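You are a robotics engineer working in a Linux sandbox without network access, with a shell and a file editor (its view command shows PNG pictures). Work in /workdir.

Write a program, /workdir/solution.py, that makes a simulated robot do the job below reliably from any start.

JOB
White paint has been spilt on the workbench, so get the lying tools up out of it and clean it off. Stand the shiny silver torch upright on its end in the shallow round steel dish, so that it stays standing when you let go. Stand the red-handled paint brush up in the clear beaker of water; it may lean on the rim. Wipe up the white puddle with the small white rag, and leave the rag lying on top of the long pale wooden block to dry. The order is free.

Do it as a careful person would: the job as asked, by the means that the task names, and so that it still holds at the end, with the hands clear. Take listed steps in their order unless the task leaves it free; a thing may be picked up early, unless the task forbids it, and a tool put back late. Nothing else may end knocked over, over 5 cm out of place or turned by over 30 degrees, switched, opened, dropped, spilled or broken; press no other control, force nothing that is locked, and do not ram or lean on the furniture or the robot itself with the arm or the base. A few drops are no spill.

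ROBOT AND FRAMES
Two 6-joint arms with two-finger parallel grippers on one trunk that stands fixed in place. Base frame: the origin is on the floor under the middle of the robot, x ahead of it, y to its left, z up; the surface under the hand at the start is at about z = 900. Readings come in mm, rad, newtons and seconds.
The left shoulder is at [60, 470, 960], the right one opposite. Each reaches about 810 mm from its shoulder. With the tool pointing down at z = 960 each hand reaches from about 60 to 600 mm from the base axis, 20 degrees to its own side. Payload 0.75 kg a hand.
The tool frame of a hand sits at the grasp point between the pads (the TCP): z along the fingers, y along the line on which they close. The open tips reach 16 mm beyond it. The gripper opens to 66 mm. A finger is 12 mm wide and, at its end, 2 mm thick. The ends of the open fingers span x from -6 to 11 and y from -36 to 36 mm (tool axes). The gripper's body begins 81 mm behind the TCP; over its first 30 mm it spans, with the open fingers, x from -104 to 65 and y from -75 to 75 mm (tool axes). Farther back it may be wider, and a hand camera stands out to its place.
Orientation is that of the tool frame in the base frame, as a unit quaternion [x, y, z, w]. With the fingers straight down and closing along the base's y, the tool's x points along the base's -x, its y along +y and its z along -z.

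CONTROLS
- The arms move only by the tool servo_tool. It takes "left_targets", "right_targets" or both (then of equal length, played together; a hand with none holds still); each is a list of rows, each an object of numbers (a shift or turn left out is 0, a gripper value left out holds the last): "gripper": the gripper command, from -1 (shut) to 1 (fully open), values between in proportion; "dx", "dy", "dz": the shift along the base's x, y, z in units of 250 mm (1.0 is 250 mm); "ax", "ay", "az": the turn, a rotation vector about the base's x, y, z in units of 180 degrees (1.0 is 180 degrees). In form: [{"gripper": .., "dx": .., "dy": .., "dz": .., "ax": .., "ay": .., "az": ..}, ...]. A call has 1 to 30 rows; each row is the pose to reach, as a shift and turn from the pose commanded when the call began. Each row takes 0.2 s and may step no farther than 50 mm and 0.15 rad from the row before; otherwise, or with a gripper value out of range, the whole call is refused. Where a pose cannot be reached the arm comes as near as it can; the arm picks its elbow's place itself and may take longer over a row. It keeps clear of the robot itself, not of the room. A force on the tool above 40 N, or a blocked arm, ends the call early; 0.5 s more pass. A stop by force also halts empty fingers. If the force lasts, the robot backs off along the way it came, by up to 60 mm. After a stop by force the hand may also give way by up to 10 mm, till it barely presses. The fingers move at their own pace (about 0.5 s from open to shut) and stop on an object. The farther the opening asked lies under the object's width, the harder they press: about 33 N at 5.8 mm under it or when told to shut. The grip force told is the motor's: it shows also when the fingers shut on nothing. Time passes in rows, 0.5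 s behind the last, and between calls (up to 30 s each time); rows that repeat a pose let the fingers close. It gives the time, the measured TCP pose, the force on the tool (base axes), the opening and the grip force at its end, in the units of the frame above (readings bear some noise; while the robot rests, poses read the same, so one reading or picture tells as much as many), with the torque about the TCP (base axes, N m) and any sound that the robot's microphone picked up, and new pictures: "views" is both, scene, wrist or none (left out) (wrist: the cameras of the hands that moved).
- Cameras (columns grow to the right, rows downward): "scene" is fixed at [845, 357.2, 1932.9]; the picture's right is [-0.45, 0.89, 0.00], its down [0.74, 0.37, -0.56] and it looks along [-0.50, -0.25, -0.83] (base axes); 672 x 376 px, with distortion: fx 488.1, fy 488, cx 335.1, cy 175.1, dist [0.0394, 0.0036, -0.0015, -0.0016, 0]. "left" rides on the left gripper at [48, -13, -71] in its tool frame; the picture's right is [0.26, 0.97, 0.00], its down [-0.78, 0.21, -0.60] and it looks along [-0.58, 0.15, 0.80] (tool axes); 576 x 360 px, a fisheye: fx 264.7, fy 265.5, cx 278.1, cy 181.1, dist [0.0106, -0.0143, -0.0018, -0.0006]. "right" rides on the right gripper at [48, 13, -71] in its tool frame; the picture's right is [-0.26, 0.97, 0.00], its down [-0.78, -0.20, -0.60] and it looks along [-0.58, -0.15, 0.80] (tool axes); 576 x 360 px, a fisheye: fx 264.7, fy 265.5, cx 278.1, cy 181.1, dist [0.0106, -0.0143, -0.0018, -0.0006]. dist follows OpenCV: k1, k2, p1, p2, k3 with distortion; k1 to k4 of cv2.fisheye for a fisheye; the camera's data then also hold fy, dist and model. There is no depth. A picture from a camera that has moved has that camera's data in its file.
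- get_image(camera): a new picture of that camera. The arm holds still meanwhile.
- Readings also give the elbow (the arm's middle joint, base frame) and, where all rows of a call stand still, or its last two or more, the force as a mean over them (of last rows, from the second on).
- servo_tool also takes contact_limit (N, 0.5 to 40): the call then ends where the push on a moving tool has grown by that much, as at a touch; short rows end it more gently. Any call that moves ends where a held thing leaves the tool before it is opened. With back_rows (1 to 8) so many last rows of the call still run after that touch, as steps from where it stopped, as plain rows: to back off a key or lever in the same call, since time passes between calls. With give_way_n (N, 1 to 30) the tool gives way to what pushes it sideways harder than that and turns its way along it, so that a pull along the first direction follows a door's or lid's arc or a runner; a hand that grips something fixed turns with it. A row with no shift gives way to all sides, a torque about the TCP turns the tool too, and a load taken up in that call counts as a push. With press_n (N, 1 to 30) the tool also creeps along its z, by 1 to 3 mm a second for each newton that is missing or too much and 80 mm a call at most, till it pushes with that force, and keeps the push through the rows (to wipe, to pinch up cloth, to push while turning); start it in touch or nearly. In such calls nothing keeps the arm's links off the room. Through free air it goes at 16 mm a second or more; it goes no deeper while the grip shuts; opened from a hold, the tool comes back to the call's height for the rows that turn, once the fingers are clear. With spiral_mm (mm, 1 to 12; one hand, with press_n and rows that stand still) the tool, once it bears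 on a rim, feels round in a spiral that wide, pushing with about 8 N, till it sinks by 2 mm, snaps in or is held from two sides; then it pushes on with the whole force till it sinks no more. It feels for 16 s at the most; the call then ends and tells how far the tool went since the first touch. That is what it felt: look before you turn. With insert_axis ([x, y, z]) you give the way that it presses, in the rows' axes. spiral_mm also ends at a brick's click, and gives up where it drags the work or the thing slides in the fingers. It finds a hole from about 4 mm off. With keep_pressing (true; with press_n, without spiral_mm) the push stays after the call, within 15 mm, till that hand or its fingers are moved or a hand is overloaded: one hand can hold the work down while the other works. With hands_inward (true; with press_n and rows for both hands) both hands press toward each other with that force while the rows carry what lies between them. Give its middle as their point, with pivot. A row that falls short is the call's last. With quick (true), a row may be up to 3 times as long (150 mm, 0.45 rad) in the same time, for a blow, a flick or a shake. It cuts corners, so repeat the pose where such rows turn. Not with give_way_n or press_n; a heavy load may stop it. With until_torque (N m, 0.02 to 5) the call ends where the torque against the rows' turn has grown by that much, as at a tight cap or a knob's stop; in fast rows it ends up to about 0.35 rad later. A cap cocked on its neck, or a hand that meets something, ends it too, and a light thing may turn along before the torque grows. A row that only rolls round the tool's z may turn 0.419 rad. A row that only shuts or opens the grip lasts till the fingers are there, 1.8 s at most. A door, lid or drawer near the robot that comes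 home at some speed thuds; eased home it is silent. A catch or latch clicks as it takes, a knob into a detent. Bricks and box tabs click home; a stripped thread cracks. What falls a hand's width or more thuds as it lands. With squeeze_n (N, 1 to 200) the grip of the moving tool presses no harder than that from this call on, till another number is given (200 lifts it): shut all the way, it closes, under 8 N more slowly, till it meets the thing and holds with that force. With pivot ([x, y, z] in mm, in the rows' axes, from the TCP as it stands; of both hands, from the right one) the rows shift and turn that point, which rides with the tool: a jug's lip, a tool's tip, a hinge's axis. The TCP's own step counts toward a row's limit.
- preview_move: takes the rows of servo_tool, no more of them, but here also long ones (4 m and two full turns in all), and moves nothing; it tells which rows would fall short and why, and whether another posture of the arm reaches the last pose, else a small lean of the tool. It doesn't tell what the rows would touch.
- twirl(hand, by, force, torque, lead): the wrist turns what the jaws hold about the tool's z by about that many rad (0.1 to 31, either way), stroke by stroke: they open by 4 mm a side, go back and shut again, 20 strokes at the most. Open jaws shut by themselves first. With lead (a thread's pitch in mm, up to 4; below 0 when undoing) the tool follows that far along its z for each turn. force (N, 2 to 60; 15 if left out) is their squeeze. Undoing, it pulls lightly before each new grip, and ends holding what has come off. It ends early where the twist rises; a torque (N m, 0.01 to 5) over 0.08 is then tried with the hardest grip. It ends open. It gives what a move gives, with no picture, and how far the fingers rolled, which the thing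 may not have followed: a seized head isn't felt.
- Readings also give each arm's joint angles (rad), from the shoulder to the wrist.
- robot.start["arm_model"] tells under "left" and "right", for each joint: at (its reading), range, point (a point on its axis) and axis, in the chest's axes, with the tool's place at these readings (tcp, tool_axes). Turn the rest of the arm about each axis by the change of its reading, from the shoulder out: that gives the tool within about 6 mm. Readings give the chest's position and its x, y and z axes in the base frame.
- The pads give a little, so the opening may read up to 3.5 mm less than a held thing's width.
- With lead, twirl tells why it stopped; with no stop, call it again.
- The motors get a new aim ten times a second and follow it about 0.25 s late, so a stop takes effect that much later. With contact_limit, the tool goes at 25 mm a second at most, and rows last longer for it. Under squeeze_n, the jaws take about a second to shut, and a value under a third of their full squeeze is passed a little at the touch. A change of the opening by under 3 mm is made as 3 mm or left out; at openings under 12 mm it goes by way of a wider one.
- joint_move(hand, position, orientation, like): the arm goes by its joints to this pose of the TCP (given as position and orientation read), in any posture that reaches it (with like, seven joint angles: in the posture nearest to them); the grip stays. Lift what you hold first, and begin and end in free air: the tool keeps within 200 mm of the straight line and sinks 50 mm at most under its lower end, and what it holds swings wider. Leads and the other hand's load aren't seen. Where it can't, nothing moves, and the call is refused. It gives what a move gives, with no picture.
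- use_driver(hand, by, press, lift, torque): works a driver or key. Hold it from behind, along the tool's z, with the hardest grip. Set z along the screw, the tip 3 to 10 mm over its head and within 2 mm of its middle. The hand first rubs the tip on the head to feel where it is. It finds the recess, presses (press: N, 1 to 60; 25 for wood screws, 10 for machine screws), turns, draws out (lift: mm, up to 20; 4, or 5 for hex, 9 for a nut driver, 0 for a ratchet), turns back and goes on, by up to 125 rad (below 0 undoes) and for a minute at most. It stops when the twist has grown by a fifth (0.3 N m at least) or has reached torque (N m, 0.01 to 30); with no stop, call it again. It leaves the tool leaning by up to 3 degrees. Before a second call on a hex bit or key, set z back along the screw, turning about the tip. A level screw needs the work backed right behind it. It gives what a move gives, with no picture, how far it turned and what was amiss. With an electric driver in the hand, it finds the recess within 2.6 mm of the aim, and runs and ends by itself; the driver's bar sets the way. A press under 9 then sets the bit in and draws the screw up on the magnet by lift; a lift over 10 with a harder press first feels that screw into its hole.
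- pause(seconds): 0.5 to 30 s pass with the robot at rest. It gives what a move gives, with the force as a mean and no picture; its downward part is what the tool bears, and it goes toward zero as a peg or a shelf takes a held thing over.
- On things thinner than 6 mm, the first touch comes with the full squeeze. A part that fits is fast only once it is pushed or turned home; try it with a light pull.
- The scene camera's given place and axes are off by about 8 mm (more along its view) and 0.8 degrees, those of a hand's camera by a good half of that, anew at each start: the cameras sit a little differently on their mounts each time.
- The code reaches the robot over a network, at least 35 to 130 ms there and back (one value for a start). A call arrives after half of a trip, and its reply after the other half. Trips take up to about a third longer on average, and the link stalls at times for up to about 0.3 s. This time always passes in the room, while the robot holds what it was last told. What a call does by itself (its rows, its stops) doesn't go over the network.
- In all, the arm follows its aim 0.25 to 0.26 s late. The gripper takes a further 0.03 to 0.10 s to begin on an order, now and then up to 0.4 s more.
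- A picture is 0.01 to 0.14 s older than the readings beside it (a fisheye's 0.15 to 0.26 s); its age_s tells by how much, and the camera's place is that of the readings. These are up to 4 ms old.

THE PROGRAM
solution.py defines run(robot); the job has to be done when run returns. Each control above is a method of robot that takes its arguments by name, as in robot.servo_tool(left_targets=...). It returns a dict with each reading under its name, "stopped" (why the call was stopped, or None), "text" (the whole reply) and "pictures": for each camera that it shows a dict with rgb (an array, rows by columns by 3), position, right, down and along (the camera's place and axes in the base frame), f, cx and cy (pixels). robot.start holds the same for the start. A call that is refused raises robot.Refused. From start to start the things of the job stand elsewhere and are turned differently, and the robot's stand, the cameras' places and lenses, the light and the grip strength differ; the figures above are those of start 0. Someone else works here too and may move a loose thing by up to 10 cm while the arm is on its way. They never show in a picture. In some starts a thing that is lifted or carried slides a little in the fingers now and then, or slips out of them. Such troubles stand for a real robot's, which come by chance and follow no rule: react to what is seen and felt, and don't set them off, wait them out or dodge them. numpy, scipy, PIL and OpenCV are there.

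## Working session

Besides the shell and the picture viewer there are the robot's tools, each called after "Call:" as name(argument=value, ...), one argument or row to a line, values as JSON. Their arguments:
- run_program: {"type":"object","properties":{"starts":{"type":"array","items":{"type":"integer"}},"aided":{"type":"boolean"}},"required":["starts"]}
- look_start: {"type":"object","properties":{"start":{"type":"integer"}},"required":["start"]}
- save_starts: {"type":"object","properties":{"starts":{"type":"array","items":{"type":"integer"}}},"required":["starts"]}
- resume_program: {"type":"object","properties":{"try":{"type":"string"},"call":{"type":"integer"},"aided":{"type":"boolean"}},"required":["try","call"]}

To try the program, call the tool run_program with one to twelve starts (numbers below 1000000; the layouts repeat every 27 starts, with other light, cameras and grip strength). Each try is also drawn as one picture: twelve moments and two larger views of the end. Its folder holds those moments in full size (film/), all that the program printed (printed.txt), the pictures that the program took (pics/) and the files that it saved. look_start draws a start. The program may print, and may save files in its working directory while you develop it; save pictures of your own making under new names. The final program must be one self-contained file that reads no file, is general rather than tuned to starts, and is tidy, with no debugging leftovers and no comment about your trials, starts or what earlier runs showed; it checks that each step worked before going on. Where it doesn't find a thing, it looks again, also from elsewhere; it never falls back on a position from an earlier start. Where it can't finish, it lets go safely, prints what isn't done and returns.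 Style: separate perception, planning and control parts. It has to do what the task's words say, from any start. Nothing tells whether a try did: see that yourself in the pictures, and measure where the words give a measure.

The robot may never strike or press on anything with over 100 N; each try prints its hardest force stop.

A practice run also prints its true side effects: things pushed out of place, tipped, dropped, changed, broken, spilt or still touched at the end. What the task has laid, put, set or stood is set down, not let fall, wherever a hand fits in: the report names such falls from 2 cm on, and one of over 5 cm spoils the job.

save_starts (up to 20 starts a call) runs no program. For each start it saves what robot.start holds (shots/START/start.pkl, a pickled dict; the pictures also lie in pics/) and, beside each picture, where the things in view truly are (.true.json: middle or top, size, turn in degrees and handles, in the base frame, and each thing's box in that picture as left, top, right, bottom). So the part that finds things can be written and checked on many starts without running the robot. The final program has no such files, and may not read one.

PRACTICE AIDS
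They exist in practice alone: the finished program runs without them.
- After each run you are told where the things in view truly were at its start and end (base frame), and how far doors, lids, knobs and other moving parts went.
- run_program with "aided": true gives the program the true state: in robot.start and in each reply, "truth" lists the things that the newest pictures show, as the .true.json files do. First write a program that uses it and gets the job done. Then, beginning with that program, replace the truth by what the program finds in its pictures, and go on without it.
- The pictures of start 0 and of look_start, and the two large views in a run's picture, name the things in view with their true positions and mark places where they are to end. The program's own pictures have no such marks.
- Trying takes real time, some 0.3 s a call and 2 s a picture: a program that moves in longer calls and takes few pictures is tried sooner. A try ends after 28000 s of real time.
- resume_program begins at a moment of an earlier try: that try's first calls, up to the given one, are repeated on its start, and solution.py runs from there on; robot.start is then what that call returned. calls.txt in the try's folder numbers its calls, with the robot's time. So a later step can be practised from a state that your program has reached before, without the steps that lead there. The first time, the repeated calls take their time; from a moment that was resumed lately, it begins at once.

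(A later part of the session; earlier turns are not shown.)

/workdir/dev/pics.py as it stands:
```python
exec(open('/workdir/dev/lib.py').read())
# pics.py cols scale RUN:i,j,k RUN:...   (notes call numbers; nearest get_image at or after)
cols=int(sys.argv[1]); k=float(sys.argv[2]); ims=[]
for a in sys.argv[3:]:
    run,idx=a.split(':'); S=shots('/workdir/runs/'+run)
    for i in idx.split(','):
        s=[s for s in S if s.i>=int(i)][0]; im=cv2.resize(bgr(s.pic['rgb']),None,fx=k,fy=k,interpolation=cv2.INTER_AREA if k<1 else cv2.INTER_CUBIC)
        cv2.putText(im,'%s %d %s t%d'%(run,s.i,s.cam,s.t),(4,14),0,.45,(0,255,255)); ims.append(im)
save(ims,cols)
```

```bash
cd /workdir; cat runs/048_start74/notes.txt | grep -v "rest torch n25\|rest dish\|rest beaker\|rest block\|rest rag\|rest brush\|paint " | cut -c1-170 | head -110
```

```text
2 t1 grip 66.0 z1142.1 l F[-3  2 -2] g66.0/0.0
3 t2 grip 66.0 z1142.1 r F[-1 -1 -1] g66.0/0.1
21 t21 rest torch n48 l0 m0.67 at[370 122 919] y65 t-3
21 t21 rest puddle n48 l0 m0.95 at[360 -51 900] y0 t90
21 t21 plan torch left cost3.3 along0 tilt0.30
21 t21 plan torch right cost28.6 along-12 tilt0.40
21 t21 plan torch left cost3.3 along0 tilt0.30
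21 t21 plan torch right cost28.6 along-12 tilt0.40
25 t41 rest torch n3 l0 m0.36 at[395  88 919] y71 t-3
29 t47 rest torch n3 l0 m0.38 at[406 102 919] y-100 t-3
29 t47 rest torch n27 l0 m0.66 at[388  46 919] y64 t-3
29 t47 PRINT Setback: the torch has moved.
30 t50 grip 66.0 z1121.7 l F[  8 -10   8] g66.0/0.1
31 t51 grip 66.0 z1131.2 r F[-2 -3 -1] g66.0/0.0
49 t75 rest torch n48 l0 m0.58 at[387  46 919] y65 t-3
49 t75 plan torch right cost12.3 along0 tilt0.30
49 t75 plan torch right cost12.3 along0 tilt0.30
53 t93 rest torch n3 l0 m0.62 at[387  45 919] y64 t-3
57 t97 close torch True at[386  45 919] y64 t-3
62 t103 grip 0 z902.8 r F[-16 -16   1] g26.2/33.1
66 t107 held torch m0.10 ch[  1.3  -7.1 -12.2][ 1.3 13.8  0.8] at[401  32 998] y62 t11
66 t107 PRINT Setback: the torch does not sit well in the fingers.
67 t109 grip 66.0 z1132.1 l F[-4  4 -2] g66.0/0.1
81 t123 touch True r err[-2.  -1.4  7.2][ 0.5  0.2 -0.1] F[-2 -3 -9] g26.2/32.9
82 t125 grip 66.0 z910.7 r F[ 0  1 -7] g66.0/0.1
101 t152 stand torch m0.02 at[531  55 996] y0 t90
101 t152 rest torch n48 l0 m0.57 at[375  53 919] y63 t-3
101 t152 plan rag left cost7.6 along0 tilt0.50
108 t178 close rag True at[541 240 903] y140 t-0
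110 t182 touch True l err[-1.  -0.8 -0.3][-0.5  0.1  0.2] F[ 3 -1 10] g65.8/0.0
111 t183 grip 12.0 z899.3 l F[-2  0  7] g10.8/2.8
112 t184 grip 0 z899.3 l F[-2  0  7] g10.8/3.4
122 t200 touch True l err[2.7 0.6 5.9][ 0.  -0.4  0.2] F[-1  4 -8] g6.6/11.8
129 t213 touch True l err[ 0.  -0.3  5.7][-0.2 -0.5 -0.1] F[-8  9 -6] g6.6/12.3
140 t235 touch True l err[-0.4 -0.5  7.3][-0.1 -0.3 -0.4] F[-4  6 -7] g6.4/11.8
148 t256 STOP stopped in row 4 (left hand): the force on the tool passed its limit at 40 N (the readings are from after the 
148 t256 touch True l err[ 1.1 -1.9 31.2][-1.7 -1.3 -0.1] F[-1  3  2] g6.4/11.3
158 t271 touch True l err[-1.6 -1.   5.9][-0.4  0.1 -0. ] F[-9 12 -6] g6.4/11.5
169 t315 touch True l err[-1.6 -1.8  4.3][-0.6  0.1  0.1] F[-1  0 -1] g6.6/12.2
180 t359 touch True l err[-3.1 -0.5  7.2][-0.5  0.  -0.1] F[-7 12 -6] g6.6/12.0
190 t401 touch True l err[ 0.6 -0.8  3.2][-0.2 -0.5 -0.1] F[-12  18  -5] g6.6/12.4
200 t444 touch True l err[-0.6 -0.5  2.5][-0.4 -0.1  0.1] F[-7 12 -5] g6.6/11.8
212 t489 touch True l err[-0.7  2.3  3. ][-0.2 -0.3 -0.3] F[-1  1 -3] g6.6/12.2
222 t532 touch True l err[0.5 0.3 4.2][-0.4  0.1  0.2] F[-7 11 -6] g6.6/11.9
234 t577 touch True l err[0.  3.5 2.5][0.6 0.  0.2] F[ 0 -1 -6] g6.6/12.1
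246 t621 touch True l err[-3.2  1.6  5.7][-0.4  0.1 -0. ] F[-9 15 -4] g6.6/11.6
264 t671 touch True l err[-0.8  1.8 -1.1][-0.2  0.2  0.4] F[  1   2 -11] g6.2/11.1
266 t674 grip 42.0 z922.3 l F[  4   2 -10] g42.2/0.1
268 t677 grip 66.0 z992.3 l F[13 -4  2] g66.0/0.1
272 t685 plan brush right cost9.5 along-30 tilt-0.25
272 t685 plan brush right cost9.5 along-30 tilt-0.25
280 t698 close brush True at[ 475 -288  908] y-157 t-0
284 t703 touch True r err[-1.1  1.3  3.3][-0.1  0.3  0.3] F[ 0  0 -8] g66.0/0.0
285 t705 grip 0 z904.5 r F[6 4 0] g22.6/32.8
289 t709 held brush m0.67 ch[-1.3 -3.2 -4.6][-1.2  4.5  2.5] at[ 479 -293  983] y-146 t4
298 t720 held brush m0.59 ch[ 1.6 -1.9  5.3][1.5 4.8 1.5] at[ 510 -117 1186] y-87 t79
302 t724 held brush m0.57 ch[ 5.  -1.7  3.1][0.3 3.4 1.3] at[ 507 -129 1154] y-96 t77
305 t728 held brush m0.59 ch[ 2.2 -1.7  4.9][-0.9  4.9  0.9] at[ 508 -124 1105] y-91 t80
308 t731 held brush m0.61 ch[ 1.8 -2.   5.1][-0.5  5.3  1. ] at[ 508 -126 1054] y-95 t79
311 t736 grip 66.0 z1043.7 r F[-6 -1  0] g66.0/0.0
314 t739 stand brush m0.72 at[ 511 -102 1001] y-94 t70
316 t748 plan torch left cost14.9 along0 tilt0.20
316 t748 plan torch right cost16.0 along0 tilt0.20
316 t748 plan torch left cost14.9 along0 tilt0.20
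316 t748 plan torch right cost16.0 along0 tilt0.20
320 t757 rest torch n3 l0 m0.71 at[387  53 919] y78 t-3
325 t766 rest torch n3 l0 m0.67 at[388  52 919] y79 t-3
325 t766 rest torch n27 l0 m0.67 at[387  52 919] y79 t-3
325 t766 PRINT Setback: the torch has moved.
326 t769 grip 66.0 z1113.4 l F[ 0 -1  6] g66.0/0.0
327 t770 grip 66.0 z1124.1 r F[-2 -3  1] g66.0/0.0
345 t793 stand torch m0.03 at[542 132 996] y0 t90
345 t793 rest torch n48 l0 m0.63 at[387  52 919] y79 t-3
345 t793 stand brush m0.72 at[ 510 -109 1007] y-92 t63
345 t793 plan torch right cost18.5 along0 tilt0.20
345 t793 plan torch left cost4.8 along0 tilt0.40
345 t793 plan torch left cost2.6 along0 tilt0.30
345 t793 plan torch right cost42.0 along-24 tilt0.30
345 t793 plan torch left cost9.0 along0 tilt0.30
345 t793 plan torch right cost43.5 along-24 tilt0.30
345 t793 plan torch left cost3.3 along0 tilt0.30
345 t793 plan torch left cost32.3 along0 tilt0.10
345 t793 plan torch left cost9.7 along0 tilt0.30
345 t793 plan torch left cost5.9 along0 tilt-0.40
345 t793 plan torch right cost6.9 along0 tilt0.60
345 t793 plan torch right cost18.5 along0 tilt0.20
349 t822 rest torch n3 l0 m0.69 at[386  52 919] y78 t-3
354 t826 close torch True at[387  52 919] y79 t-3
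358 t832 grip 0 z903.9 r F[12 18  1] g26.8/33.3
359 t833 PRINT Setback: the right arm cannot follow the line.
360 t834 grip 66.0 z1128.0 l F[-4  3 -2] g66.0/0.1
360 t834 PRINT Setback: the right arm cannot reach the place.
360 t834 PRINT Setback: the right arm cannot reach the place.
360 t834 PRINT Setback: the right arm cannot reach the place.
361 t836 grip 66.0 z910.6 r F[3 4 1] g66.0/0.2
380 t864 stand torch m0.04 at[604  96 996] y0 t90
380 t864 rest torch n48 l0 m0.63 at[386  50 919] y78 t-3
380 t864 stand brush m0.74 at[ 511 -109 1007] y-92 t64
380 t864 plan torch right cost17.6 along0 tilt0.20
380 t864 plan torch right cost17.6 along0 tilt0.20
384 t884 rest torch n3 l0 m0.69 at[385  50 919] y77 t-3
389 t889 close torch True at[385  50 919] y78 t-3
394 t895 grip 0 z906.6 r F[ -8 -11  -9] g27.2/33.1
395 t896 PRINT Setback: the right arm cannot follow the line.
396 t897 grip 66.0 z1133.5 l F[-4  4 -3] g66.0/0.0
396 t897 PRINT Setback: the right arm cannot reach the place.
396 t897 PRINT Setback: the right arm cannot reach the place.
396 t897 PRINT Setback: the right arm cannot reach the place.
397 t900 grip 66.0 z913.9 r F[1 1 0] g66.0/0.1
416 t928 stand torch m0.05 at[526  71 996] y0 t90
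```

```bash
cd /workdir; python dev/pics.py 3 0.85 048_start74:3,32,54,65,320,349,354,362,400; cat dev/src/10_geometry.py | sed -n 1,400p | grep -n "class Calibration" 
```

```text
165:class Calibration:
```

View /workdir/view/m0.png

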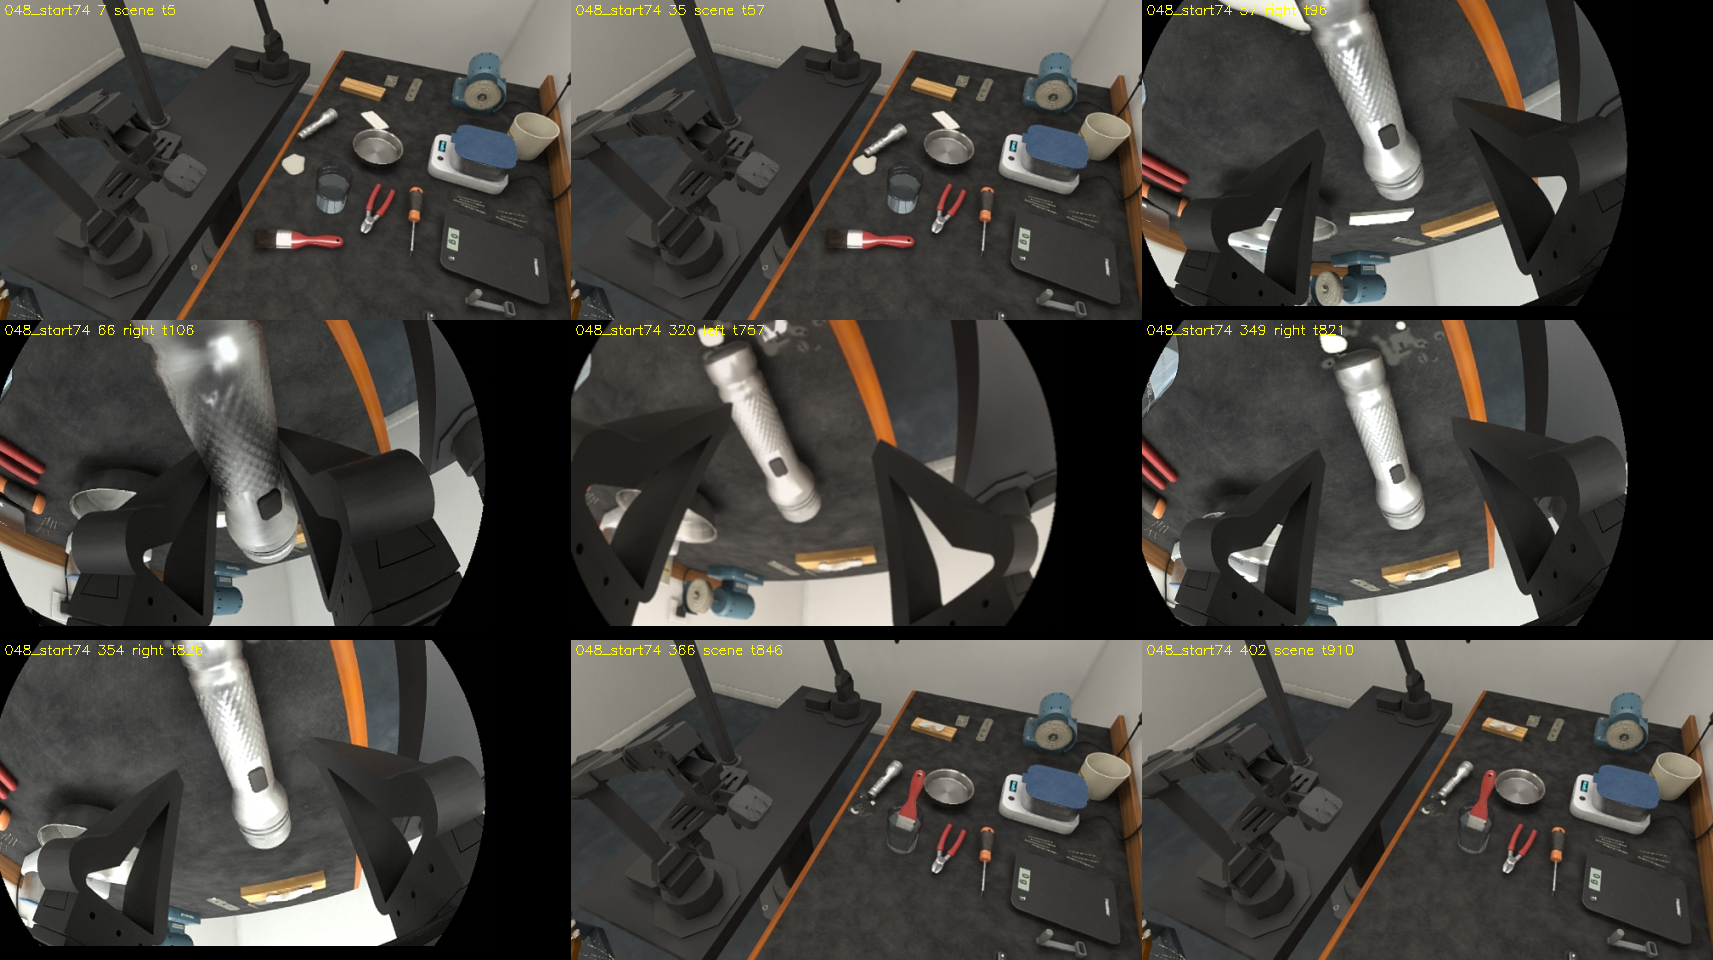

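```bash
cd /workdir; cat dev/src/10_geometry.py
```

```text
"""Clears a paint spill: torch into the dish, brush into the beaker, puddle wiped, rag on the block.

The parts, in order: geometry, perception, planning, control, and the job that ties them together.
Lengths are in mm and angles in rad. Poses are in the base frame unless a name says otherwise.
"""
import collections
import copy
import itertools
import math
from dataclasses import dataclass, replace
from functools import partial

import cv2
import numpy as np
from scipy.spatial.transform import Rotation

# ======================================================================================
# Geometry
# ======================================================================================

BENCH = 900.0
FULL_TURN = 2 * math.pi
UP = np.array([0.0, 0.0, 1.0])
SIDES = ("left", "right")


def rot_y(angle):
    c, s = math.cos(angle), math.sin(angle)
    return np.array([[c, 0, s], [0, 1, 0], [-s, 0, c]])


def rot_z(angle):
    c, s = math.cos(angle), math.sin(angle)
    return np.array([[c, -s, 0], [s, c, 0], [0, 0, 1]])


def turn_matrix(vector):
    return cv2.Rodrigues(np.asarray(vector, float))[0]


def turn_vector(matrix):
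    return Rotation.from_matrix(matrix).as_rotvec()


def heading(yaw):
    return np.array([math.cos(yaw), math.sin(yaw), 0.0])


def bearing(vector):
    return math.atan2(vector[1], vector[0])


def length(vectors):
    return np.linalg.norm(vectors, axis=-1)


def pointing(yaw, tilt):
    """Tool axes with the fingers down, swung forward by `tilt` toward `yaw`."""
    return rot_z(yaw) @ rot_y(math.pi - tilt)


class Pose:
    """A place `p` and the axes `R` (as columns) of a frame."""

    def __init__(self, p, R=None):
        self.p = np.array(p, float)
        self.R = np.eye(3) if R is None else np.array(R, float)

    def __matmul__(self, other):
        return Pose(self.p + self.R @ other.p, self.R @ other.R)

    def inverse(self):
        return Pose(-self.p @ self.R, self.R.T)

    def apply(self, points):
        return np.asarray(points, float) @ self.R.T + self.p

    def shifted(self, shift):
        return Pose(self.p + shift, self.R)

    def distance_to(self, other):
        return length(other.p - self.p)

    def angle_to(self, other):
        return math.acos(np.clip((np.trace(self.R.T @ other.R) - 1) / 2, -1, 1))

    def toward(self, other, share):
        return self.offset_by(share * self.offset_to(other))

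    def offset_to(self, other):
        """The shift and the turn (as a rotation vector) that lead to the other pose."""
        return np.concatenate([other.p - self.p, turn_vector(other.R @ self.R.T)])

    def offset_by(self, offset):
        return Pose(self.p + offset[:3], turn_matrix(offset[3:]) @ self.R)

    @property
    def yaw(self):
        return bearing(self.R[:, 0])


# --- The arms. Joints: waist, shoulder, elbow, forearm roll, wrist pitch, wrist roll. ---

SHOULDERS = {"left": np.array([60.0, 470.0, 960.0]), "right": np.array([60.0, -470.0, 960.0])}
JOINT_SIGNS = {"left": np.array([-1, 1, 1, -1, 1, -1]), "right": np.ones(6)}
JOINT_LOW = np.array([-3.054, -1.815, 0.035, -3.054, -1.833, -3.054])
JOINT_HIGH = np.array([3.054, 1.222, 3.107, 3.054, 2.199, 3.054])
UPPER_ARM, FOREARM, HAND_LENGTH, ELBOW_OFFSET = 305.9, 300.0, 199.8, 0.196
FULL_GAP = 66.0


def arm_shape(side, q):
    """The elbow's place, the wrist's place and the tool's pose at the joint angles q."""
    waist = rot_z(q[0])
    elbow = SHOULDERS[side] + waist @ rot_y(q[1] + ELBOW_OFFSET)[:, 2] * UPPER_ARM
    forearm = waist @ rot_y(q[1] + q[2])
    wrist = elbow + forearm[:, 2] * FOREARM
    axes = forearm @ rot_z(q[3]) @ rot_y(q[4]) @ rot_z(q[5])
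    return elbow, wrist, Pose(wrist + axes[:, 2] * HAND_LENGTH, axes)


def joints_for(side, tool):
    """The joint angles for a tool pose (elbow up, wrist unflipped), or None if it lies too far off."""
    reach = tool.p - tool.R[:, 2] * HAND_LENGTH - SHOULDERS[side]
    cos_bend = (reach @ reach - UPPER_ARM ** 2 - FOREARM ** 2) / (2 * UPPER_ARM * FOREARM)
    if abs(cos_bend) >= 1:
        return None
    bend = math.acos(cos_bend)
    lean = (math.atan2(length(reach[:2]), reach[2])
            - math.atan2(FOREARM * math.sin(bend), UPPER_ARM + FOREARM * cos_bend))
    waist = bearing(reach)
    wrist = (rot_z(waist) @ rot_y(lean + bend)).T @ tool.R
    return np.array([waist, lean - ELBOW_OFFSET, bend + ELBOW_OFFSET, bearing(wrist[:, 2]),
                     math.acos(np.clip(wrist[2, 2], -1, 1)), math.atan2(wrist[2, 1], -wrist[2, 0])])


def ball_row(start, end, count):
    """Balls (x, y, z, radius) spread evenly between two balls."""
    return np.linspace(start, end, count)


def moved_balls(pose, balls):
    return np.column_stack([pose.apply(balls[:, :3]), balls[:, 3]])


FINGER_BALLS = np.vstack([ball_row((2, s * 35, 10, 6), (0, s * 50, -62, 22), 5) for s in (-1, 1)])
# Two convex pieces that enclose a finger, as sections (z, span in x, span in y outward from its pad).
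FINGER_SECTIONS = (((19, (-8, 14), (-4, 7)), (-48, (-24, 29), (-1, 27)), (-75, (-30, 29), (2, 30))),
                   ((-36, (-10, 28), (2, 38)), (-75, (-40, 30), (2, 52))))
CAMERA_MOUNT_BALLS = np.array([(-82, -15, -103, 22), (-82, 15, -103, 22), (-86, 0, -125, 28)], float)
PALM_BALLS = np.vstack([
    [(x, y, -101, 20) for x in (-45, 0, 35) for y in (-55, 0, 55)],
    [(48, -13, -78, 20), (48, 13, -78, 20), (0, 0, -140, 48)],
    CAMERA_MOUNT_BALLS])


def arm_balls(side, q, fingers=True):
    """Balls that enclose an arm from the middle of its upper arm on."""
    elbow, wrist, tool = arm_shape(side, q)
    links = [ball_row((*(SHOULDERS[side] + elbow) / 2, 40), (*elbow, 60), 3),
             ball_row((*elbow, 55), (*wrist, 42), 7), moved_balls(tool, PALM_BALLS)]
    return np.vstack(links + [moved_balls(tool, FINGER_BALLS)] * fingers)


class Calibration:
    """How an arm truly lies against its joint readings, learned from where its camera is found to be.

    The unknowns: six joint offsets, the sag of shoulder, elbow and wrist under their load,
    the arm's place on the bench map, and the camera's seat on the hand.
    """

    SPREAD = np.array([0.025, 0.02, 0.025, 0.05, 0.05, 0.04, 0.008, 0.008, 0.008,
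                       4, 4, 3, 3, 3, 3, 0.008, 0.008, 0.008])
    NOISE = np.array([1.5, 1.5, 1.5, 0.006, 0.006, 0.006])

    def __init__(self, side):
        self.side = side
        self.unknowns = np.zeros(len(self.SPREAD))
        self.covariance = np.diag(self.SPREAD ** 2)

    @staticmethod
    def _offsets(q, unknowns):
        upper, fore = math.sin(q[1] + ELBOW_OFFSET), math.sin(q[1] + q[2])
        hand = fore * math.cos(q[4]) + math.cos(q[1] + q[2]) * math.sin(q[4]) * math.cos(q[3])
        loads = np.array([1.7 * upper + fore + 0.2 * hand, fore + 0.2 * hand, hand * math.cos(q[3])])
        offsets = unknowns[:6].copy()
        offsets[[1, 2, 4]] += unknowns[6:9] * loads
        return offsets

    def _tool(self, q, unknowns):
        return arm_shape(self.side, q + self._offsets(q, unknowns))[2].shifted(unknowns[9:12])

    def _carrier(self, q, unknowns):
        return self._tool(q, unknowns) @ Pose(unknowns[12:15], turn_matrix(unknowns[15:]))

    def tool(self, q):
        """The true pose of the tool."""
        return self._tool(q, self.unknowns)

    def carrier(self, q):
        """The pose that the tool would have if its camera sat just where it is said to."""
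        return self._carrier(q, self.unknowns)

    def balls(self, q, fingers=True):
        return arm_balls(self.side, q + self._offsets(q, self.unknowns), fingers) + (*self.unknowns[9:12], 0)

    def joints(self, tool):
        """The joint readings at which the tool truly has this pose, or None if it is out of reach."""
        q = joints_for(self.side, tool.shifted(-self.unknowns[9:12]))
        if q is None:
            return None
        q = q - self._offsets(q, self.unknowns)
        return q if (q > JOINT_LOW).all() and (q < JOINT_HIGH).all() else None

    def learn(self, q, carrier):
        expected = self.carrier(q)
        slope = np.column_stack([expected.offset_to(self._carrier(q, self.unknowns + step)) * 1e5
                                 for step in 1e-5 * np.eye(len(self.SPREAD))])
        spread = self.covariance @ slope.T
        gain = spread @ np.linalg.inv(slope @ spread + np.diag(self.NOISE ** 2))
        self.unknowns = self.unknowns + gain @ expected.offset_to(carrier)
        self.covariance = self.covariance - gain @ spread.T


# --- The things. A long thing's x runs from its middle to the end it is to stand on. ---

TORCH_LENGTH, TORCH_HEAD = 167.0, 21.0
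BRUSH_LENGTH = 220.0
DISH_RADIUS, DISH_HEIGHT, DISH_FLOOR = 75.0, 41.5, 12.5
BEAKER_RADIUS, BEAKER_HEIGHT, BEAKER_FLOOR, BEAKER_WATER = 47.0, 120.0, 4.0, 68.0
BLOCK_LENGTH, BLOCK_WIDTH, BLOCK_HEIGHT = 160.0, 60.0, 20.0
RAG_LENGTH, RAG_WIDTH = 96.0, 45.0

THING_BALLS = {
    "torch": ball_row((-66, 0, 0, 19), (64, 0, 0, 25), 6),
    "brush": np.vstack([ball_row((-98, 0, 0, 12), (10, 0, 0, 14), 6),
                        *(ball_row((30, y, 0, 13), (99, y, 0, 13), 4) for y in (-14, 14))]),
    "block": np.vstack([ball_row((-62, y, 0, 20), (62, y, 0, 20), 6) for y in (-13, 13)]),
    "rag": ball_row((-30, 0, 0, 20), (30, 0, 0, 20), 3),
}
FOOT_DOWN = rot_y(math.pi / 2)


def posture(height, axes=None):
    """How a thing rests: the height of its middle (of a vessel: of its foot) and its axes at yaw 0."""
    return Pose((BENCH + height) * UP, axes)


RESTING = {"torch": posture(19, rot_y(-0.05)), "brush": posture(8.5), "block": posture(BLOCK_HEIGHT / 2),
           "rag": posture(3), **dict.fromkeys(("dish", "beaker", "puddle"), posture(0, FOOT_DOWN))}
RAG_ON_BLOCK = posture(BLOCK_HEIGHT + 3)
# The torch propped on the rim of the dish: from inside or from outside, with either end up.
TORCH_PROPPED = [posture(height, rot_y(dip)) for height, dip in ((47, 0.18), (48, -0.27), (38, 0.22), (41, -0.33))]
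GOALS = {"torch": "dish", "brush": "beaker", "rag": "block"}
VESSELS = {"dish": (DISH_RADIUS, DISH_HEIGHT), "beaker": (BEAKER_RADIUS, BEAKER_HEIGHT)}
```

```bash
cd /workdir; cat dev/devtail.py; cat dev/offline.py; cat dev/heldlib.py; cat /tmp/t47.py
```

```text
# ---- development only ----
import pickle, traceback, time
np.set_printoptions(precision=1, suppress=True, linewidth=200)
NAMES = {'torch': 'torch', 'steel parts dish': 'dish', 'paint brush': 'brush', 'water beaker': 'beaker', 'white rag': 'rag', 'maple offcut': 'block'}
class DEV:
    lines = []; log = []; job = None; truth = {}
    @staticmethod
    def take(reply):
        t = reply.get('truth')
        if isinstance(t, dict): t = t.get('things', [])
        for th in t or []:
            if th['name'] in NAMES: DEV.truth[NAMES[th['name']]] = th
    @staticmethod
    def note(text):
        DEV.lines.append('%d t%.0f %s' % (len(DEV.log), DEV.job.link.readings['clock'], text))
        DEV.log[-1][3].setdefault('notes', []).append(text)
    @staticmethod
    def state(hand, goal=None):
        o = ' %s' % hand.side[0]
        if goal is not None: o += ' err%s%s' % (hand.pose.p - goal.p, np.degrees(turn_vector(hand.pose.R @ goal.R.T)))
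        return o + ' F%s g%.1f/%.1f' % (hand._reading('wrist_force').round().astype(int), hand.gap, hand._reading('gripper_force'))
    @staticmethod
    def versus(name, P):
        th = DEV.truth.get(name); o = ' at%s y%.0f t%.0f' % (P.p.round().astype(int), math.degrees(P.yaw), math.degrees(math.asin(np.clip(-P.R[2, 0], -1, 1))))
        return o if th is None else o + ' d%s ty%s tt%s' % ((P.p - th['centre']).round().astype(int), th.get('yaw'), th.get('tilt'))
def wrap(owner, name, after):
    old = owner[name] if isinstance(owner, dict) else getattr(owner, name)
    def new(*a, **k):
        r = old(*a, **k); after(r, *a, **k); return r
    owner.__setitem__(name, new) if isinstance(owner, dict) else setattr(owner, name, new)
def logged_call(r, self, control, **k):
    DEV.log.append((control, k, r, {})); DEV.take(r)
    if r.get('stopped') and 'as much as was asked' not in r['stopped']: DEV.note('STOP ' + r['stopped'][:110])
    if 'sound' in r and r['sound']: DEV.note('SOUND %s' % str(r['sound'])[:80])
wrap(Link, 'call', logged_call)
def logged_view(v, self, camera):
    DEV.log[-1][3].update(pose=(v.pose.p, v.pose.R), inliers=getattr(v, 'inliers', None), unknowns={s: h.arm.unknowns for s, h in self.hands.items()},
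                          holds={s: (h.held, h.hold.p, h.hold.R) for s, h in self.hands.items() if h.held}, things={n: (P.p, P.R) for n, P in self.things.items()})
    if hasattr(v, 'offset') and (v.inliers < 45 or np.abs(v.offset[:3]).max() > 5): DEV.note('reg %s %s%s n%d' % (camera, v.offset[:3].round().astype(int), np.degrees(v.offset[3:]), v.inliers))
wrap(Eyes, '_view', logged_view)
def logged_init(r, self, robot): DEV.job = self; DEV.log.append(('start', {}, robot.start, {})); DEV.take(robot.start)
wrap(Job, '__init__', logged_init)
wrap(globals(), 'find_resting', lambda r, name, shape, views, area, resting, avoid=(): DEV.note('rest %s n%d l%.0f m%.2f%s' % (name, len(area.xy), resting.p[2] - RESTING[name].p[2], r[1], DEV.versus(name, r[0]))))
wrap(globals(), 'find_standing', lambda r, name, views, vessel: DEV.note('stand %s m%.2f%s' % (name, r[1], DEV.versus(name, r[0]))))
wrap(globals(), 'find_held', lambda r, name, view, tool, hold: DEV.note('held %s m%.2f ch%s%s%s' % (name, r[1], r[0].p - hold.p, np.degrees(hold.offset_to(r[0])[3:]), DEV.versus(name, tool @ r[0]))))
wrap(globals(), 'plan_grasp', lambda r, planner, name, thing, sequels: r[1] is not None and DEV.note('plan %s %s cost%.1f along%.0f tilt%.2f' % (name, planner.side, r[0], r[1].hold.inverse().p[0], math.asin(r[1].hold.R[2, 0]))))
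wrap(Hand, 'touch_down', lambda r, self, goal, *a, **k: DEV.note('touch %s%s' % (r, DEV.state(self, goal))))
wrap(Hand, 'grip', lambda r, self, gap=0, squeeze=0: DEV.note('grip %s z%.1f%s' % (gap, self.pose.p[2] - tip_depth(self.pose), DEV.state(self))))
wrap(Paint, '__init__', lambda r, self, views, centre: DEV.note('paint %.0f at%s%s' % (self.area, self.heart([])[:2].round().astype(int), DEV.state(DEV.job.hands['left']))))
def print(*a):
    __import__('builtins').print(*a); DEV.note('PRINT ' + ' '.join(map(str, a)))
_run = run
def run(robot):
    t0 = time.process_time()
    try: _run(robot)
    except ZeroDivisionError: pass
    except Exception: print(traceback.format_exc())
    finally:
        DEV.note('END cpu %.0f mem %d' % (time.process_time() - t0, __import__('resource').getrusage(0).ru_maxrss // 1024))
        pickle.dump(DEV.log, open('log.pkl', 'wb')); open('notes.txt', 'w').write('\n'.join(DEV.lines) + '\n')
wrap(Eyes, 'confirm_close', lambda r, self, name, view: DEV.note('close %s %s%s' % (name, r, DEV.versus(name, self.things[name]))))
# offline.py RUN : replays a log through the solution.py that made it, to time and measure it
import sys,pickle,resource,os,time
run=os.path.abspath(sys.argv[1]); log=pickle.load(open(run+'/log.pkl','rb'))
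class Robot:
    start=log[0][2]; i=0
    class Refused(Exception): pass
    def __getattr__(s,name):
        def call(**k):
            s.i+=1
            if s.i>=len(log) or log[s.i][0]!=name: raise ZeroDivisionError
            return log[s.i][2]
        return call
src=open(sys.argv[2] if len(sys.argv)>2 else run+'/solution.py').read()
os.makedirs('/tmp/off',exist_ok=True); os.chdir('/tmp/off')
print('before',resource.getrusage(0).ru_maxrss//1024)
import types; m=types.ModuleType('sol'); sys.modules['sol']=m; exec(compile(src,'sol','exec'),m.__dict__); r=Robot(); m.run(r)
print('calls',r.i,'of',len(log),'maxrss MB',resource.getrusage(0).ru_maxrss//1024,'cpu',time.process_time())
exec(open('/workdir/dev/lib.py').read())
def revive(d):
    s=Shot(); s.__dict__.update(d); s.hands={h:Hand(FakeLink(d['st']),h) for h in SIDES}; s.hand=s.hands.get(s.cam); return s
def held_cases(name):
    for n,run,s,others,f in pickle.load(open('/workdir/dev/held.pkl','rb')):
        if n!=name: continue
        s=revive(s); own=mkview(s); tool=s.hand.pose; hold=Pose(*f); P=tool@hold
        prior=math.degrees(math.acos(P.R[2,2]))*np.sign(-P.R[2,0])+3*(name=='torch')
        yield run,s,own,[mkview(revive(o)) for o in others],tool,hold,s.truth[name]['tilt']-prior
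exec(open('/workdir/dev/lib.py').read())
log=pickle.load(open('/workdir/runs/'+sys.argv[1]+'/log.pkl','rb'))
for i in range(int(sys.argv[2]),int(sys.argv[3])):
    n,k,r,ex=log[i]
    if 'left_position' in r: print(i,n,len(k.get('left_targets',[])),r['clock'],r['left_position'],np.round(r['left_joint angles'],2).tolist(),'g',r['left_finger_gap'],r['left_gripper_force'],'F',r['left_wrist_force'],r.get('stopped'),r.get('sound'))
    for t in r.get('truth') or []:
        if t['name'] in ('torch','steel parts dish'): print('     ',t['name'],t['centre'],t.get('yaw'),t.get('tilt'))
print(log[37][2]['text'][:1500])
```

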